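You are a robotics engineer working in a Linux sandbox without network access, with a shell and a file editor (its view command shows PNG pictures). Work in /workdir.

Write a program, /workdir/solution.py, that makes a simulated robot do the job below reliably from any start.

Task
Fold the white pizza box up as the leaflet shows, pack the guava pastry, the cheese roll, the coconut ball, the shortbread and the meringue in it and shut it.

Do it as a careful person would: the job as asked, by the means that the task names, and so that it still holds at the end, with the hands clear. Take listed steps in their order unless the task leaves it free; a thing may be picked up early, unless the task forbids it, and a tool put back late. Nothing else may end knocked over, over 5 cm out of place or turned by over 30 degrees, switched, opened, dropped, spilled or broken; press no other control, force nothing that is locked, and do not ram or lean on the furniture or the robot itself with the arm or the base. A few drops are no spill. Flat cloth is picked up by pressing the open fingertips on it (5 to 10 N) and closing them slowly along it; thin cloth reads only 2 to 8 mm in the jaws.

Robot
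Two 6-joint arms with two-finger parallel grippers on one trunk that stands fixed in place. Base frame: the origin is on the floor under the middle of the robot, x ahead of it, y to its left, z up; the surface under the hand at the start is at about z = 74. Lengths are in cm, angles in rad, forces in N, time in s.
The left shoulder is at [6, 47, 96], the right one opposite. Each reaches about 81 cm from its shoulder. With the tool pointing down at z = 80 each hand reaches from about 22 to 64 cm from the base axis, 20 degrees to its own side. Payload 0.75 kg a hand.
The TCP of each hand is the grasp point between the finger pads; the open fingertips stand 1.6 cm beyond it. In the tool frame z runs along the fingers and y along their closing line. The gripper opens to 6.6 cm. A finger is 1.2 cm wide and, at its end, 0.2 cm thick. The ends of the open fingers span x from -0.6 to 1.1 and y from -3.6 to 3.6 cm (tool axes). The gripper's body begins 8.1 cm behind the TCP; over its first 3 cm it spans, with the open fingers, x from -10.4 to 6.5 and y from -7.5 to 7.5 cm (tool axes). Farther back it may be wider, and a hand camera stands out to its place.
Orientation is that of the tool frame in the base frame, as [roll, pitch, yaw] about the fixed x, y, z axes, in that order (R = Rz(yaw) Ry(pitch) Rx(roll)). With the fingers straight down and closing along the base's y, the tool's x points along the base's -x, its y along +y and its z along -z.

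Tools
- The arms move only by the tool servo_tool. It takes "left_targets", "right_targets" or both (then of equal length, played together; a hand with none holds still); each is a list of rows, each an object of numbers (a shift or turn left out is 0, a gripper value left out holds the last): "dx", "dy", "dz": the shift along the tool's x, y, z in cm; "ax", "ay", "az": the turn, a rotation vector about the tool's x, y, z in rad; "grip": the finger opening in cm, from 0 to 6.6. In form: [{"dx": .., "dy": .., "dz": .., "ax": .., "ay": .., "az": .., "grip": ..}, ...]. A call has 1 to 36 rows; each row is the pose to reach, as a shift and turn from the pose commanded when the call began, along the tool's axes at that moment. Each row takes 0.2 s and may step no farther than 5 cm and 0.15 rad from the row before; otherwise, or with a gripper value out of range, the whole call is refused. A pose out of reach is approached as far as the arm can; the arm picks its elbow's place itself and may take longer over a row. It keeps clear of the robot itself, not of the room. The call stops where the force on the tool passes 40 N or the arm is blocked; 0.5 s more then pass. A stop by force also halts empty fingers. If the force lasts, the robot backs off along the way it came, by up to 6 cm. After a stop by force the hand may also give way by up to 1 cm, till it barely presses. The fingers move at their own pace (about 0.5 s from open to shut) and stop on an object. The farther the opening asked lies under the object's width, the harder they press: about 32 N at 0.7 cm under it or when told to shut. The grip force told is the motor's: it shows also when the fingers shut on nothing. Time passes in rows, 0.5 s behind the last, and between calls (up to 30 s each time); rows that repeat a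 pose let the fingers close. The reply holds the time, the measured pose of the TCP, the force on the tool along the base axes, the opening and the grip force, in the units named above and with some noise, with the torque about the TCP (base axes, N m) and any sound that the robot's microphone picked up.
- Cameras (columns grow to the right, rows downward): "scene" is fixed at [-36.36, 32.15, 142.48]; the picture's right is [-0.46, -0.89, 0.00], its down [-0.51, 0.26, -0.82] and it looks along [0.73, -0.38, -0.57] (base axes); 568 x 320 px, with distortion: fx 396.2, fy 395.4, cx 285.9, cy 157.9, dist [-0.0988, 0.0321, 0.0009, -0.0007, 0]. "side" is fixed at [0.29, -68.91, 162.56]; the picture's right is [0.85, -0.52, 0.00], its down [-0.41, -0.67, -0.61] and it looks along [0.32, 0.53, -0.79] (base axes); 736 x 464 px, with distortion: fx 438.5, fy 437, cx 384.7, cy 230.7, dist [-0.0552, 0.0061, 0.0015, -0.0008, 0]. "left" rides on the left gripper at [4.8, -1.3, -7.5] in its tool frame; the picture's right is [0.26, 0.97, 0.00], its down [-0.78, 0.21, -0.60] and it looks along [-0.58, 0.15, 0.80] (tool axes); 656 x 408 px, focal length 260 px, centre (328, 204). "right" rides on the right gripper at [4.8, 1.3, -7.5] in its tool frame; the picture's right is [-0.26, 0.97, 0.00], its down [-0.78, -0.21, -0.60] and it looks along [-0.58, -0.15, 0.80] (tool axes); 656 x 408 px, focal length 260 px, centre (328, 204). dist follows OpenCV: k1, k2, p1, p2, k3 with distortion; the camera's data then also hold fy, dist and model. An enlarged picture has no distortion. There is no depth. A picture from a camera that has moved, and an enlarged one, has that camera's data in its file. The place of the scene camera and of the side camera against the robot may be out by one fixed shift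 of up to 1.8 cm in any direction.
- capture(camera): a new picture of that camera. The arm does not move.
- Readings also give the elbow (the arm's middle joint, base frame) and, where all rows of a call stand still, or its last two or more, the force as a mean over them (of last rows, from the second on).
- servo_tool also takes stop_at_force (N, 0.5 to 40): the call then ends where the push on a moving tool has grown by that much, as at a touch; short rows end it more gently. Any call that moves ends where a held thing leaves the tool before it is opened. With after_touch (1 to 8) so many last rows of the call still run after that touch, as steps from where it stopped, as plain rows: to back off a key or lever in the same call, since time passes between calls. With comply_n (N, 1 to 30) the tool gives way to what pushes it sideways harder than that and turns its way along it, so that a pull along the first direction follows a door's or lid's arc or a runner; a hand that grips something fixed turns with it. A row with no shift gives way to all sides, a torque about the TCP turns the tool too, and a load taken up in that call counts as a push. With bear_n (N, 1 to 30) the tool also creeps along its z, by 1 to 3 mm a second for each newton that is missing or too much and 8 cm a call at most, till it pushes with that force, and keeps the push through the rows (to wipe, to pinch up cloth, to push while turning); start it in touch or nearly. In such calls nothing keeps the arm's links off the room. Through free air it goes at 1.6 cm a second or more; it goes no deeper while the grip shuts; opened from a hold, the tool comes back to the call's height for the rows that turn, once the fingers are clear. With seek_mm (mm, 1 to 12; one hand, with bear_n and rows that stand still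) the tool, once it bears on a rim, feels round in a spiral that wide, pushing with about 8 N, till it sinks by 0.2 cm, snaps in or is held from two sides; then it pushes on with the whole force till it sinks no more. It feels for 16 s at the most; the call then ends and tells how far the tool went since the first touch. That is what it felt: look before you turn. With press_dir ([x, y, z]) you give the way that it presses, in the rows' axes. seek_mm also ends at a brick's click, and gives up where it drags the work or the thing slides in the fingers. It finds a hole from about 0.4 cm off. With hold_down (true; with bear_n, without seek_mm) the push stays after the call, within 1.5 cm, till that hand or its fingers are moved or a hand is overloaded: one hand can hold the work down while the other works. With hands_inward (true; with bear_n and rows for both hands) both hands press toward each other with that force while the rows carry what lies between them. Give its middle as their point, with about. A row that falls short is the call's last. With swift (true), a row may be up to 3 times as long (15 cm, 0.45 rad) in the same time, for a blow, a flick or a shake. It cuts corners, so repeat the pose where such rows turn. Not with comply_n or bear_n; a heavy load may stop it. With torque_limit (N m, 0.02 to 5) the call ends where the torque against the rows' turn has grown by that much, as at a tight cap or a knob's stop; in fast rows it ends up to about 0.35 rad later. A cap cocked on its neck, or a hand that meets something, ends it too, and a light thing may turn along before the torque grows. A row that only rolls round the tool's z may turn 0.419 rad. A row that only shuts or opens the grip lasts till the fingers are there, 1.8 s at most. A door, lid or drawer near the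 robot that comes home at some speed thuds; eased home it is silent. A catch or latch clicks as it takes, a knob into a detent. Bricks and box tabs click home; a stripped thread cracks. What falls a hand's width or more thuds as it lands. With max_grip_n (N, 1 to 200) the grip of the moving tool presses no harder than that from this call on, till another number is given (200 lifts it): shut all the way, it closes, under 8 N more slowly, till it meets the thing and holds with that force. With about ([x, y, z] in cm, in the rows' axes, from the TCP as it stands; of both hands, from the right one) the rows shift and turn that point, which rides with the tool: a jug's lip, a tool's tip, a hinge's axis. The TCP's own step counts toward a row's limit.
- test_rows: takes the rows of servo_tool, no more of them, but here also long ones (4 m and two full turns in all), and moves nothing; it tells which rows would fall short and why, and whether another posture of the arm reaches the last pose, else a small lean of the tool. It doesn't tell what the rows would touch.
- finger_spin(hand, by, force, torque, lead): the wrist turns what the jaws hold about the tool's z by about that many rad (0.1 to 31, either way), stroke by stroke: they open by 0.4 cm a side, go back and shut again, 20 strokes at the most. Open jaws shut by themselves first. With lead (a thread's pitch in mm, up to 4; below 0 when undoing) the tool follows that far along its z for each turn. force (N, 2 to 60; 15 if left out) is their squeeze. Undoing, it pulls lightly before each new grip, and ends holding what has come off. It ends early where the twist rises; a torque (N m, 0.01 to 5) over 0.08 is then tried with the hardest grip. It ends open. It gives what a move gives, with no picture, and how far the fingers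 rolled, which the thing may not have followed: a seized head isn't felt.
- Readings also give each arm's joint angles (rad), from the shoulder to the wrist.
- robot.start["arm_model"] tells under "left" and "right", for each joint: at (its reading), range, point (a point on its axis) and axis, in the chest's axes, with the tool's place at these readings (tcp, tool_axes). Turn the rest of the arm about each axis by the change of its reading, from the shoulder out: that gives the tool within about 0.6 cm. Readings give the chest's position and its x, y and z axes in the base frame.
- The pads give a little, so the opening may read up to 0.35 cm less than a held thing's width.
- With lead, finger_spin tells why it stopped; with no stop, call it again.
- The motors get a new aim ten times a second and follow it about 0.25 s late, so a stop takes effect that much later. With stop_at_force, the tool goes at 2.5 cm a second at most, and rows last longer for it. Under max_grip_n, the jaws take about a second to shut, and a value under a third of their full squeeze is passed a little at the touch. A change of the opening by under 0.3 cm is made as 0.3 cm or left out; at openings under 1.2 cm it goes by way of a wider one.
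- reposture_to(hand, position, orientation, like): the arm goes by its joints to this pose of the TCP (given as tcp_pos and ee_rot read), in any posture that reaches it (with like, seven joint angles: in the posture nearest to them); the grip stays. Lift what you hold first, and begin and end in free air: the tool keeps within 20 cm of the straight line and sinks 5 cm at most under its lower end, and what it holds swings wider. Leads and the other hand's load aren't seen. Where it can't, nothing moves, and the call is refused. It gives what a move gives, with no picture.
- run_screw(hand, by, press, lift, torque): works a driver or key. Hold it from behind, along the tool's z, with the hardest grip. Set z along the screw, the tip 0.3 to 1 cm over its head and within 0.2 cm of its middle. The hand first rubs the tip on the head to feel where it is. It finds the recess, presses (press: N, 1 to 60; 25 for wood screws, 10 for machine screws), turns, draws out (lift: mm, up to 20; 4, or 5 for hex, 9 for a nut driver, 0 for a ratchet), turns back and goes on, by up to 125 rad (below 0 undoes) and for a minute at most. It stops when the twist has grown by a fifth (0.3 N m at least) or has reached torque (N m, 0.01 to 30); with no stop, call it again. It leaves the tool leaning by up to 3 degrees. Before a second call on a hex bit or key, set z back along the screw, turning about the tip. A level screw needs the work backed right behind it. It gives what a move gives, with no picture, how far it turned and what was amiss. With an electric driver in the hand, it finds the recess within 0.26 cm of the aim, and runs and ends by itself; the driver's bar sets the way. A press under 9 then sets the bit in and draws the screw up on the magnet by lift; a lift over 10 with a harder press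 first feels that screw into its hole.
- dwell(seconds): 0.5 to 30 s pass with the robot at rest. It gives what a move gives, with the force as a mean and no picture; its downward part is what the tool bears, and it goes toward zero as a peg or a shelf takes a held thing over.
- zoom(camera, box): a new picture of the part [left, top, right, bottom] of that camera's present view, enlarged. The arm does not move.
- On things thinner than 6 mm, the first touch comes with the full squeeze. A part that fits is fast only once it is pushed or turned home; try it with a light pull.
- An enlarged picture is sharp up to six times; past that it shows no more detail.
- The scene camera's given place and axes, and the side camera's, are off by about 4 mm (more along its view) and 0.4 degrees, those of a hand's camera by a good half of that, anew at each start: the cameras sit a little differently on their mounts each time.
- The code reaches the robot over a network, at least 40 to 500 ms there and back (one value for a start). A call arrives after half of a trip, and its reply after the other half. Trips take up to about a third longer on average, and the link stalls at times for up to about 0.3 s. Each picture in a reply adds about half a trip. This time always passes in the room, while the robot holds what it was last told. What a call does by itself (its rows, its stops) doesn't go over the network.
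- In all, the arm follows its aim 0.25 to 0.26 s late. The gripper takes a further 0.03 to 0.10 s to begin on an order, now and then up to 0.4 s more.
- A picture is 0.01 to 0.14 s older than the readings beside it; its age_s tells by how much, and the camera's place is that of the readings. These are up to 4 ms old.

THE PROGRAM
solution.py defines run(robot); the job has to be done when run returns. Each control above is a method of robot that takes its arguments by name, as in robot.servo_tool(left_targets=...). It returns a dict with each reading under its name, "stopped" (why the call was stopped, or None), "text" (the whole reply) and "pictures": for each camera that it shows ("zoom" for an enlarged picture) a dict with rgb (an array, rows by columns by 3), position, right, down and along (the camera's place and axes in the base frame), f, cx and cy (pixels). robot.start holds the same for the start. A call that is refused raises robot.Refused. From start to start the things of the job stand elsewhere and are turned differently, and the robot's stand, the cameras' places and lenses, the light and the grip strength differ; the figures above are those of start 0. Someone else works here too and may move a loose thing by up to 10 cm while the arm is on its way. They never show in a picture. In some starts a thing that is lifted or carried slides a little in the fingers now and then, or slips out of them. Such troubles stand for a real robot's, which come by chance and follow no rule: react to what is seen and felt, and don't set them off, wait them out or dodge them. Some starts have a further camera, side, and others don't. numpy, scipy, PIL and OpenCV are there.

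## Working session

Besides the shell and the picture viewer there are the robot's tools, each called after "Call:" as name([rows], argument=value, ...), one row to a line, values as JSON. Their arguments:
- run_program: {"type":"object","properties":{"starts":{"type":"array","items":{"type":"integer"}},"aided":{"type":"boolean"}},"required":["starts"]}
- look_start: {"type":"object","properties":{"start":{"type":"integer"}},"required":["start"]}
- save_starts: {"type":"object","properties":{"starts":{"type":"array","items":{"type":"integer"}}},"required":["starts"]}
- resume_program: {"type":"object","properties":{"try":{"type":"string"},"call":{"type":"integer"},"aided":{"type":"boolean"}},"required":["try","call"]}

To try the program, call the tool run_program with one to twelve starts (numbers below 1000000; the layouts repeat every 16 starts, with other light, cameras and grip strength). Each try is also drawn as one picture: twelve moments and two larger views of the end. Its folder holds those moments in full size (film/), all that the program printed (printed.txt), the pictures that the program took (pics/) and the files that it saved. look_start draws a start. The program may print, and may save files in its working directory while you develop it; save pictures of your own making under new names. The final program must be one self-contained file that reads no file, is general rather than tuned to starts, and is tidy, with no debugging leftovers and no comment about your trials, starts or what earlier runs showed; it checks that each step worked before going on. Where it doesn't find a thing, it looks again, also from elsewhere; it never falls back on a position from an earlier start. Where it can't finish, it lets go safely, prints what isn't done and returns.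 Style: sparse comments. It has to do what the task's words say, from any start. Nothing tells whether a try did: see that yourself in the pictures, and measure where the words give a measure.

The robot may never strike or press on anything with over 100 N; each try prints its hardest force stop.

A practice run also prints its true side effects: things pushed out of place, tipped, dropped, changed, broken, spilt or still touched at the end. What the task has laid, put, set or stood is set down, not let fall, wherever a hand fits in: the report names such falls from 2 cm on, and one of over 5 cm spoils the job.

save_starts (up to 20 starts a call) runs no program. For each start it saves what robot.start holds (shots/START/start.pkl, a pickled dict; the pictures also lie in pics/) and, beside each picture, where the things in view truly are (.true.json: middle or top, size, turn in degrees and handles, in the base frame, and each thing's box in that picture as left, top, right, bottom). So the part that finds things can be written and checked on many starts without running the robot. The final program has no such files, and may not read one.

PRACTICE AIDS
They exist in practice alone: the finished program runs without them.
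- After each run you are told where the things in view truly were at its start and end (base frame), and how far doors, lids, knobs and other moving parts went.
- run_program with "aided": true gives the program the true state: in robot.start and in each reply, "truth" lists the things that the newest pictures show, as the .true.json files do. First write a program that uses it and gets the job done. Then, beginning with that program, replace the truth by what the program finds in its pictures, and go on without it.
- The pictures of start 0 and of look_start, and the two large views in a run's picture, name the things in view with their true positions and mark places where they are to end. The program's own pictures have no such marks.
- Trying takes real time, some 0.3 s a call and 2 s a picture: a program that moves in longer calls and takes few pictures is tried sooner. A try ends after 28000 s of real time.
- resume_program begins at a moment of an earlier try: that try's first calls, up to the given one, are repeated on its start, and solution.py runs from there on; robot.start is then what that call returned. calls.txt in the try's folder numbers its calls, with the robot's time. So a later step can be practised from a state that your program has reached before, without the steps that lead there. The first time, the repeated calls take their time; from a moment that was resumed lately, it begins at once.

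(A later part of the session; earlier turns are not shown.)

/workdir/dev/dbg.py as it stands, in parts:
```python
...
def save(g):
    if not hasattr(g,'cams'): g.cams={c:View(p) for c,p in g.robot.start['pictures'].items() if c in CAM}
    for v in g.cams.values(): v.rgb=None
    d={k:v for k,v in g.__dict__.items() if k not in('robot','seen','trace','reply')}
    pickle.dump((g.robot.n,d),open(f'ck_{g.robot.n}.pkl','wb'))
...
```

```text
truly, parts that move: white pizza box right front ear turns from 90 (shut) to 0 (open) degrees: -0 at the start, -15.6 to 149.1 on the way, 89.6 at the end; white pizza box front wall turns from 90 (shut) to 0 (open) degrees: -0 at the start, -0.2 to 92.3 on the way, 89.4 at the end; white pizza box wall top turns from 90 (shut) to 0 (open) degrees: -0 at the start, -0 to 149.5 on the way, 91 at the end; white pizza box inner wall turns from 90 (shut) to 0 (open) degrees: 0 at the start, -0.2 to 104.2 on the way, 88.1 at the end; white pizza box right side turns from 90 (shut) to 0 (open) degrees: 0 at the start, 0 to 141.9 on the way, 89.5 at the end; white pizza box left front ear turns from 90 (shut) to 0 (open) degrees: -0 at the start, -23 to 146.2 on the way, 89.6 at the end; white pizza box right back ear turns from 90 (shut) to 0 (open) degrees: 0 at the start, -15.6 to 170.7 on the way, 89.4 at the end; white pizza box left side turns from 90 (shut) to 0 (open) degrees: 0 at the start, 0 to 144.7 on the way, 89.5 at the end
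The box is folded, packed and shut.

start 121: the program ran to its end; ended at 1240 s after 494 calls; force stops 0; side effects: none; picture: runs/070_start121/film.png
truly, at the start (base frame, cm): white pizza box middle [30.7, -36.4, 74.1], turned -170.0 degrees; guava pastry middle [37.7, 17.0, 75.4], turned -92.0 degrees; white pizza box inside top [30.7, -36.6, 74.3], turned -170.0 degrees; cheese roll middle [37.7, 8.5, 75.5], turned -92.0 degrees; coconut ball middle [46.4, 16.0, 75.8], turned -97.0 degrees; shortbread middle [48.5, 7.4, 75.3], turned -97.0 degrees; meringue middle [55.1, 15.1, 75.9], turned -95.0 degrees; white pizza box inner wall middle [27.5, -19.2, 74.1], turned to 0.0 degrees (shut 90.0, open 0.0); white pizza box wall top middle [28.0, -21.8, 74.1], turned to -0.0 degrees (shut 90.0, open 0.0); white pizza box front wall middle [28.5, -24.5, 74.1], turned to -0.0 degrees (shut 90.0, open 0.0); white pizza box left front ear middle [41.8, -21.9, 74.1], turned to -0.0 degrees (shut 90.0, open 0.0); baking sheet middle [46.0, 11.9, 74.4], turned -96.0 degrees; white pizza box left side middle [44.0, -34.0, 74.1], turned to 0.0 degrees (shut 90.0, open 0.0); white pizza box right side middle [17.3, -38.9, 74.1], turned to 0.0 degrees (shut 90.0, open 0.0); white pizza box back wall middle [32.8, -48.3, 74.1], turned to -0.0 degrees (shut 90.0, open 0.0)
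truly, at the end (base frame, cm): white pizza box middle [31.5, -10.1, 74.1], turned -176.0 degrees; guava pastry middle [31.8, -14.0, 75.3], turned -86.0 degrees; white pizza box inside top [31.5, -10.3, 74.3], turned -176.0 degrees; cheese roll middle [31.2, -6.3, 75.4], turned -25.0 degrees; shortbread middle [24.8, -8.2, 75.2], turned -94.0 degrees; meringue middle [36.6, -6.7, 75.8], turned -91.0 degrees; baking sheet middle [46.0, 11.9, 74.4], turned -96.0 degrees; white pizza box wall top middle [30.8, -0.8, 79.0], turned to 83.9 degrees (shut 90.0, open 0.0); white pizza box front wall middle [30.8, -0.4, 76.6], turned to 89.4 degrees (shut 90.0, open 0.0); white pizza box inner wall middle [30.8, -1.2, 76.7], turned to 95.2 degrees (shut 90.0, open 0.0); white pizza box left front ear middle [39.1, -0.2, 76.6], turned to 89.6 degrees (shut 90.0, open 0.0); white pizza box lid flap middle [30.9, -1.6, 76.3], turned to 85.9 degrees (shut 90.0, open 0.0); white pizza box back wall middle [32.1, -19.8, 76.6], turned to 88.0 degrees (shut 90.0, open 0.0); white pizza box right back ear middle [23.7, -20.0, 76.6], turned to 89.5 degrees (shut 90.0, open 0.0); white pizza box left back ear middle [40.6, -18.8, 76.6], turned to 89.5 degrees (shut 90.0, open 0.0); leaflet middle [67.8, -42.5, 87.3], turned -83.0 degrees
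truly, parts that move: white pizza box inner wall turns from 90 (shut) to 0 (open) degrees: 0 at the start, 0 to 109.1 on the way, 95.2 at the end; white pizza box wall top turns from 90 (shut) to 0 (open) degrees: -0 at the start, -0 to 152 on the way, 83.9 at the end; white pizza box front wall turns from 90 (shut) to 0 (open) degrees: -0 at the start, -0.2 to 91.1 on the way, 89.4 at the end; white pizza box left front ear turns from 90 (shut) to 0 (open) degrees: -0 at the start, -48.1 to 147.3 on the way, 89.6 at the end; white pizza box left side turns from 90 (shut) to 0 (open) degrees: 0 at the start, 0 to 150.1 on the way, 89.5 at the end; white pizza box right side turns from 90 (shut) to 0 (open) degrees: 0 at the start, 0 to 143.3 on the way, 89.5 at the end; white pizza box back wall turns from 90 (shut) to 0 (open) degrees: -0 at the start, -0.5 to 90.6 on the way, 88 at the end; white pizza box left back ear turns from 90 (shut) to 0 (open) degrees: 0 at the start, -48 to 171.3 on the way, 89.5 at the end
The box is folded, packed and shut.

start 122: the program ran to its end; ended at 1304 s after 556 calls; force stops 2, the hardest at 40 N; side effects: none; picture: runs/070_start122/film.png
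truly, at the start (base frame, cm): white pizza box middle [42.1, -28.5, 74.1], turned 168.0 degrees; guava pastry middle [54.7, 20.2, 75.4], turned 166.0 degrees; white pizza box inside top [42.0, -28.7, 74.3], turned 168.0 degrees; cheese roll middle [46.4, 22.0, 75.5], turned 166.0 degrees; coconut ball middle [52.0, 11.9, 75.8], turned 161.0 degrees; shortbread middle [43.1, 11.6, 75.3], turned 161.0 degrees; meringue middle [49.3, 3.6, 75.9], turned 163.0 degrees; baking sheet middle [48.0, 13.2, 74.4], turned 162.0 degrees; white pizza box right front ear middle [31.2, -13.8, 74.1], turned to -0.0 degrees (shut 90.0, open 0.0); white pizza box right side middle [28.8, -25.8, 74.1], turned to 0.0 degrees (shut 90.0, open 0.0); white pizza box front wall middle [44.5, -16.7, 74.1], turned to -0.0 degrees (shut 90.0, open 0.0); white pizza box wall top middle [45.0, -14.0, 74.1], turned to -0.0 degrees (shut 90.0, open 0.0); white pizza box inner wall middle [45.6, -11.4, 74.1], turned to 0.0 degrees (shut 90.0, open 0.0); white pizza box right back ear middle [26.4, -37.6, 74.1], turned to 0.0 degrees (shut 90.0, open 0.0); white pizza box back wall middle [39.6, -40.3, 74.1], turned to -0.0 degrees (shut 90.0, open 0.0); white pizza box left front ear middle [57.8, -19.2, 74.1], turned to -0.0 degrees (shut 90.0, open 0.0)
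truly, at the end (base frame, cm): white pizza box middle [31.4, -11.6, 74.1], turned 180.0 degrees; guava pastry middle [31.3, -15.4, 75.3], turned -165.0 degrees; white pizza box inside top [31.4, -11.8, 74.3], turned 180.0 degrees; cheese roll middle [24.5, -15.6, 75.4], turned 150.0 degrees; coconut ball middle [36.9, -8.5, 75.7], turned 160.0 degrees; shortbread middle [25.5, -8.2, 75.2], turned 165.0 degrees; meringue middle [31.1, -8.4, 75.8], turned 119.0 degrees; baking sheet middle [48.0, 13.2, 74.4], turned 162.0 degrees; white pizza box wall top middle [31.5, -2.3, 79.0], turned to 89.5 degrees (shut 90.0, open 0.0); white pizza box back wall middle [31.4, -21.4, 76.6], turned to 88.0 degrees (shut 90.0, open 0.0); white pizza box right back ear middle [22.9, -20.9, 76.6], turned to 89.4 degrees (shut 90.0, open 0.0); white pizza box front wall middle [31.5, -1.9, 76.6], turned to 89.4 degrees (shut 90.0, open 0.0); white pizza box left back ear middle [39.8, -21.0, 76.6], turned to 89.4 degrees (shut 90.0, open 0.0); white pizza box inner wall middle [31.5, -2.6, 76.6], turned to 89.6 degrees (shut 90.0, open 0.0); white pizza box right front ear middle [23.2, -2.2, 76.6], turned to 89.6 degrees (shut 90.0, open 0.0); white pizza box lid flap middle [31.5, -3.1, 76.3], turned to 85.7 degrees (shut 90.0, open 0.0)
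truly, parts that move: white pizza box right front ear turns from 90 (shut) to 0 (open) degrees: -0 at the start, -13.3 to 148.8 on the way, 89.6 at the end; white pizza box right side turns from 90 (shut) to 0 (open) degrees: 0 at the start, 0 to 140.9 on the way, 89.5 at the end; white pizza box front wall turns from 90 (shut) to 0 (open) degrees: -0 at the start, -0.2 to 93 on the way, 89.4 at the end; white pizza box wall top turns from 90 (shut) to 0 (open) degrees: -0 at the start, -0 to 152.6 on the way, 89.5 at the end; white pizza box inner wall turns from 90 (shut) to 0 (open) degrees: 0 at the start, -0.3 to 109.6 on the way, 89.6 at the end; white pizza box right back ear turns from 90 (shut) to 0 (open) degrees: 0 at the start, -13.2 to 172 on the way, 89.4 at the end; white pizza box back wall turns from 90 (shut) to 0 (open) degrees: -0 at the start, -0.4 to 90.5 on the way, 88 at the end; white pizza box left front ear turns from 90 (shut) to 0 (open) degrees: -0 at the start, -17.1 to 142.7 on the way, 89.6 at the end
The box is folded, packed and shut.

start 123: the program ran to its end; ended at 1223 s after 457 calls; force stops 0; side effects: none; picture: runs/070_start123/film.png
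truly, at the start (base frame, cm): white pizza box middle [42.0, -26.5, 74.1], turned 168.0 degrees; guava pastry middle [40.4, 18.2, 75.4], turned -109.0 degrees; white pizza box inside top [42.0, -26.6, 74.3], turned 168.0 degrees; cheese roll middle [37.8, 10.2, 75.5], turned -109.0 degrees; coconut ball middle [48.4, 14.8, 75.8], turned -114.0 degrees; shortbread middle [47.8, 5.9, 75.3], turned -114.0 degrees; meringue middle [56.3, 11.3, 75.9], turned -112.0 degrees; baking sheet middle [46.7, 10.9, 74.4], turned -113.0 degrees; white pizza box front wall middle [44.5, -14.6, 74.1], turned to -0.0 degrees (shut 90.0, open 0.0); white pizza box right side middle [28.7, -23.8, 74.1], turned to 0.0 degrees (shut 90.0, open 0.0); white pizza box right front ear middle [31.2, -11.8, 74.1], turned to -0.0 degrees (shut 90.0, open 0.0); white pizza box wall top middle [45.0, -12.0, 74.1], turned to -0.0 degrees (shut 90.0, open 0.0); white pizza box inner wall middle [45.5, -9.3, 74.1], turned to 0.0 degrees (shut 90.0, open 0.0); white pizza box back wall middle [39.6, -38.3, 74.1], turned to -0.0 degrees (shut 90.0, open 0.0); white pizza box right back ear middle [26.3, -35.5, 74.1], turned to 0.0 degrees (shut 90.0, open 0.0); white pizza box left side middle [55.3, -29.2, 74.1], turned to 0.0 degrees (shut 90.0, open 0.0)
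truly, at the end (base frame, cm): white pizza box middle [32.4, -9.5, 74.1], turned -179.0 degrees; guava pastry middle [37.8, -4.1, 75.3], turned -90.0 degrees; white pizza box inside top [32.4, -9.7, 74.3], turned -179.0 degrees; cheese roll middle [25.9, -5.8, 75.4], turned -90.0 degrees; coconut ball middle [25.6, -13.5, 75.7], turned -113.0 degrees; shortbread middle [32.7, -13.7, 75.2], turned -114.0 degrees; meringue middle [32.2, -6.4, 75.8], turned -112.0 degrees; baking sheet middle [46.7, 10.9, 74.4], turned -113.0 degrees; white pizza box wall top middle [32.3, -0.2, 79.0], turned to 88.8 degrees (shut 90.0, open 0.0); white pizza box front wall middle [32.3, 0.1, 76.6], turned to 89.4 degrees (shut 90.0, open 0.0); white pizza box inner wall middle [32.3, -0.6, 76.6], turned to 90.3 degrees (shut 90.0, open 0.0); white pizza box right front ear middle [24.0, -0.3, 76.6], turned to 89.6 degrees (shut 90.0, open 0.0); white pizza box lid flap middle [32.3, -1.0, 76.3], turned to 85.5 degrees (shut 90.0, open 0.0); white pizza box left front ear middle [40.5, -0.1, 76.6], turned to 89.6 degrees (shut 90.0, open 0.0); white pizza box back wall middle [32.6, -19.3, 76.6], turned to 87.8 degrees (shut 90.0, open 0.0); white pizza box right back ear middle [24.1, -19.0, 76.6], turned to 89.8 degrees (shut 90.0, open 0.0)
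truly, parts that move: white pizza box front wall turns from 90 (shut) to 0 (open) degrees: -0 at the start, -0.2 to 90.6 on the way, 89.4 at the end; white pizza box right side turns from 90 (shut) to 0 (open) degrees: 0 at the start, 0 to 142.7 on the way, 89.6 at the end; white pizza box right front ear turns from 90 (shut) to 0 (open) degrees: -0 at the start, -17.7 to 149 on the way, 89.6 at the end; white pizza box wall top turns from 90 (shut) to 0 (open) degrees: -0 at the start, -0 to 151.6 on the way, 88.8 at the end; white pizza box inner wall turns from 90 (shut) to 0 (open) degrees: 0 at the start, -0.1 to 97 on the way, 90.3 at the end; white pizza box back wall turns from 90 (shut) to 0 (open) degrees: -0 at the start, -0.3 to 90.3 on the way, 87.8 at the end; white pizza box right back ear turns from 90 (shut) to 0 (open) degrees: 0 at the start, -17.7 to 170.7 on the way, 89.8 at the end; white pizza box left side turns from 90 (shut) to 0 (open) degrees: 0 at the start, 0 to 143.9 on the way, 89.6 at the end
The box is folded, packed and shut.
```

```bash
cd /workdir; cmp solution.py bak/final_0030.py && echo same; ls runs | tail -20; ls runs/070_start120 runs/070_start120/film; ls runs/070_start120/pics | tail -30
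```

```text
same
065_start102
066_start102
067_start102
068_start102
068_start86
068_start98
068_start99
069_start109
070_start112
070_start113
070_start114
070_start115
070_start116
070_start117
070_start118
070_start119
070_start120
070_start121
070_start122
070_start123
runs/070_start120:
calls.txt
film
film.png
pics
printed.txt
solution.py

runs/070_start120/film:
00_0s.png
01_38s.png
02_82s.png
03_133s.png
04_191s.png
05_281s.png
06_393s.png
07_548s.png
08_754s.png
09_888s.png
10_1040s.png
11_1187s.png
476_left.json
476_left.png
482_left.json
482_left.png
488_left.json
488_left.png
490_left.json
490_left.png
492_left.json
492_left.png
498_left.json
498_left.png
505_left.json
505_left.png
508_right.json
508_right.png
511_right.json
511_right.png
512_left.json
512_left.png
514_left.json
514_left.png
533_right.json
533_right.png
534_left.json
534_left.png
541_right.json
541_right.png
542_left.json
542_left.png
```

View /workdir/runs/070_start120/film.png

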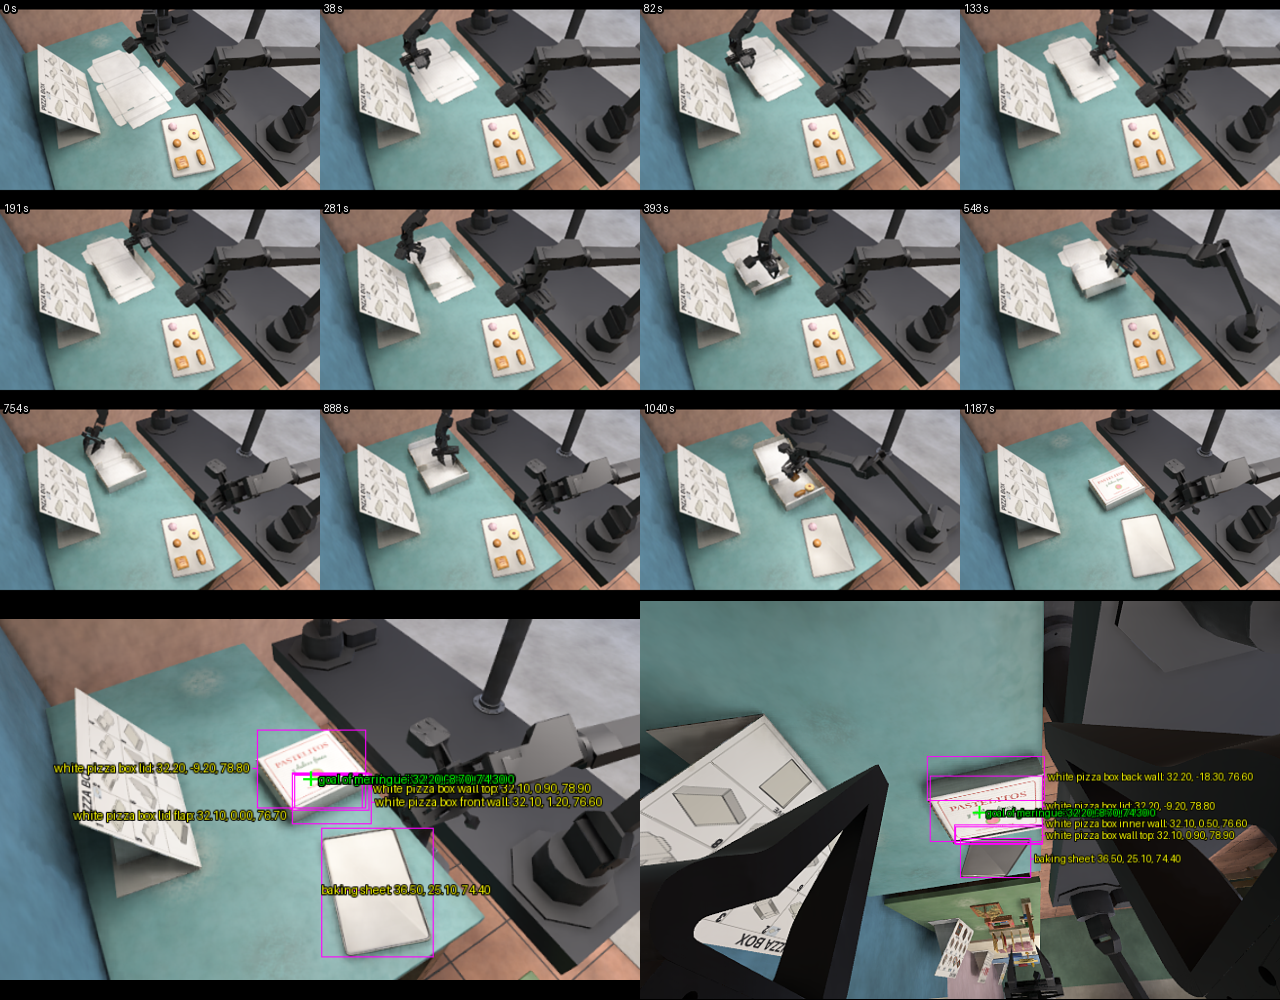

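```bash
cd /workdir; for s in 114 120 121; do echo == $s; cat runs/070_start$s/printed.txt | tail -20; ls runs/070_start$s/pics | grep png | tail -28 | tr '\n' ' '; echo; done
```

```text
== 114
The box is folded, packed and shut.
504_left.png 506_left.png 508_left.png 515_left.png 521_left.png 523_left.png 525_left.png 531_left.png 537_left.png 539_left.png 541_left.png 547_left.png 554_left.png 556_left.png 558_left.png 564_left.png 565_right.png 571_left.png 574_right.png 576_right.png 582_right.png 588_right.png 591_right.png 594_right.png 595_left.png 597_left.png 615_right.png 616_left.png 
== 120
The box is folded, packed and shut.
424_left.png 426_left.png 432_left.png 439_left.png 441_left.png 443_left.png 449_left.png 455_left.png 457_left.png 459_left.png 466_left.png 472_left.png 474_left.png 476_left.png 482_left.png 488_left.png 490_left.png 492_left.png 498_left.png 505_left.png 508_right.png 511_right.png 512_left.png 514_left.png 533_right.png 534_left.png 541_right.png 542_left.png 
== 121
The box is folded, packed and shut.
435_left.png 437_left.png 439_left.png 441_left.png 447_left.png 453_left.png 455_left.png 457_left.png 464_left.png 470_left.png 472_left.png 474_left.png 480_left.png 486_left.png 488_left.png 490_left.png 497_left.png 503_left.png 505_left.png 507_left.png 513_left.png 519_left.png 522_right.png 526_right.png 527_left.png 529_left.png 547_right.png 548_left.png 
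```

```bash
cd /workdir; cat > /tmp/m.py <<'E'
from PIL import Image, ImageDraw
import glob,os,re
rows=[]
for s in range(112,124):
    fs=sorted(glob.glob(f'runs/070_start{s}/pics/*.png'),key=lambda f:int(os.path.basename(f).split('_')[0]))
    print(s,[os.path.basename(f)[:-4] for f in fs[-16:]])
E
python3 /tmp/m.py; grep -n "def pack\|def shut\|def close\|def run" solution.py
```

```text
112 ['562_left', '568_left', '570_left', '572_left', '574_left', '576_left', '578_left', '580_left', '586_left', '592_left', '596_right', '599_right', '600_left', '602_left', '620_right', '621_left']
113 ['501_left', '507_left', '510_left', '512_left', '518_left', '524_left', '526_left', '528_left', '534_left', '540_left', '543_right', '547_right', '548_left', '550_left', '568_right', '569_left']
114 ['554_left', '556_left', '558_left', '564_left', '565_right', '571_left', '574_right', '576_right', '582_right', '588_right', '591_right', '594_right', '595_left', '597_left', '615_right', '616_left']
115 ['531_left', '537_left', '539_left', '541_left', '547_left', '553_left', '556_left', '558_left', '564_left', '570_left', '573_right', '576_right', '577_left', '579_left', '598_right', '599_left']
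116 ['499_right', '501_right', '507_right', '513_right', '517_left', '519_left', '525_left', '526_right', '532_left', '535_right', '537_right', '540_right', '541_left', '543_left', '562_right', '563_left']
117 ['459_right', '462_left', '464_left', '470_left', '476_left', '479_right', '482_right', '488_right', '489_left', '495_right', '497_right', '500_right', '501_left', '503_left', '522_right', '523_left']
118 ['522_left', '525_right', '527_right', '533_right', '539_right', '541_right', '543_right', '550_right', '551_left', '557_right', '559_right', '562_right', '563_left', '565_left', '584_right', '585_left']
119 ['454_left', '460_left', '467_left', '469_left', '471_left', '477_left', '483_left', '486_right', '488_right', '490_right', '494_left', '497_right', '498_left', '500_left', '519_right', '520_left']
120 ['474_left', '476_left', '482_left', '488_left', '490_left', '492_left', '498_left', '505_left', '508_right', '511_right', '512_left', '514_left', '533_right', '534_left', '541_right', '542_left']
121 ['480_left', '486_left', '488_left', '490_left', '497_left', '503_left', '505_left', '507_left', '513_left', '519_left', '522_right', '526_right', '527_left', '529_left', '547_right', '548_left']
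122 ['543_left', '549_left', '551_left', '553_left', '559_left', '565_left', '567_left', '569_left', '575_left', '582_left', '585_right', '588_right', '589_left', '591_left', '609_right', '610_left']
123 ['442_left', '449_left', '451_left', '453_left', '459_left', '465_left', '467_left', '469_left', '476_left', '482_left', '485_right', '488_right', '489_left', '491_left', '510_right', '511_left']
1908:    def shut_lid(self):
2097:    def close_in(self, side, name, lean, yaw, trust):
2220:    def pack(self):
2299:def run(robot):
```

```bash
cd /workdir; cat > /tmp/m.py <<'E'
from PIL import Image, ImageDraw
sel={112:'592_left',113:'540_left',114:'588_right',115:'570_left',116:'535_right',117:'495_right',118:'557_right',119:'494_left',120:'505_left',121:'519_left',122:'582_left',123:'482_left'}
W,H=492,306
im=Image.new('RGB',(W*3,H*4))
for i,(s,n) in enumerate(sel.items()):
    p=Image.open(f'runs/070_start{s}/pics/{n}.png').convert('RGB').resize((W,H))
    ImageDraw.Draw(p).text((4,4),f'{s} {n}',fill=(255,255,0))
    im.paste(p,((i%3)*W,(i//3)*H))
im.save('/tmp/packed.png')
W,H=426,240
import glob
im=Image.new('RGB',(W*3,H*4))
for i,s in enumerate(sel):
    f=sorted(glob.glob(f'runs/070_start{s}/film/11_*.png'))[0]
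    p=Image.open(f).convert('RGB').resize((W,H))
    ImageDraw.Draw(p).text((4,4),f'{s}',fill=(255,255,0))
    im.paste(p,((i%3)*W,(i//3)*H))
im.save('/tmp/ends.png')
E
python3 /tmp/m.py
```

```text
(no output)
```

View /tmp/packed.png

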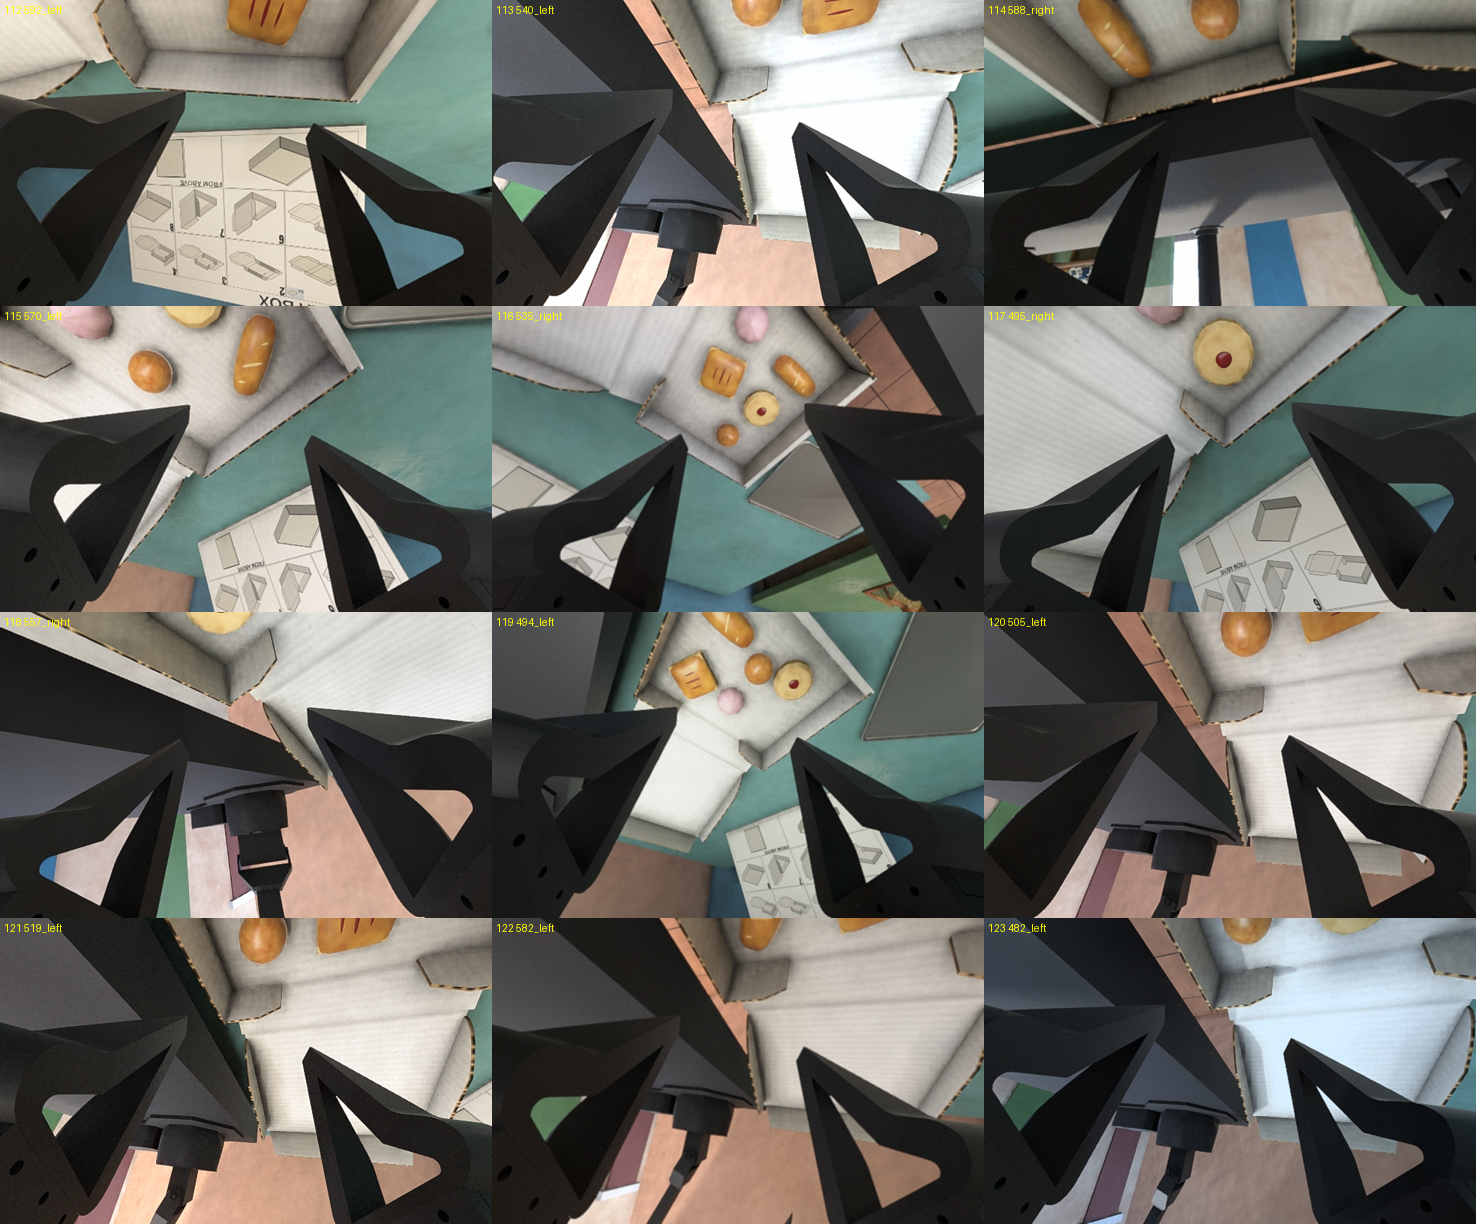

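View /tmp/ends.png

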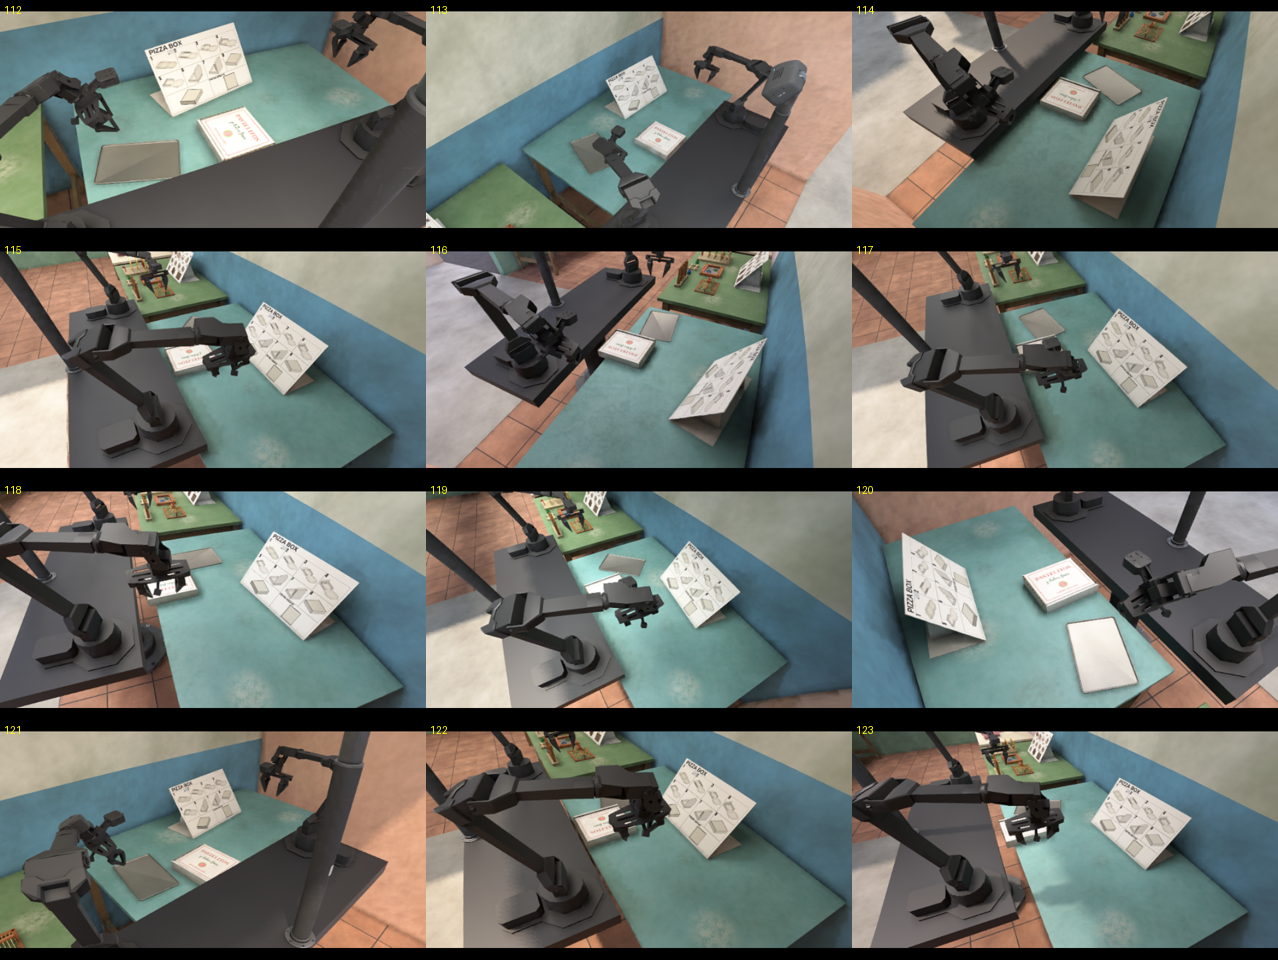

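```bash
cd /workdir; cat > /tmp/m.py <<'E'
from PIL import Image, ImageDraw
sel=[(114,'591_right'),(114,'594_right'),(120,'508_right'),(120,'511_right'),(121,'522_right'),(121,'526_right')]
W,H=656,408
im=Image.new('RGB',(W*2,H*3))
for i,(s,n) in enumerate(sel):
    p=Image.open(f'runs/070_start{s}/pics/{n}.png').convert('RGB').resize((W,H))
    ImageDraw.Draw(p).text((4,4),f'{s} {n}',fill=(255,255,0))
    im.paste(p,((i%2)*W,(i//2)*H))
im.save('/tmp/packed2.png')
E
python3 /tmp/m.py
```

```text
(no output)
```

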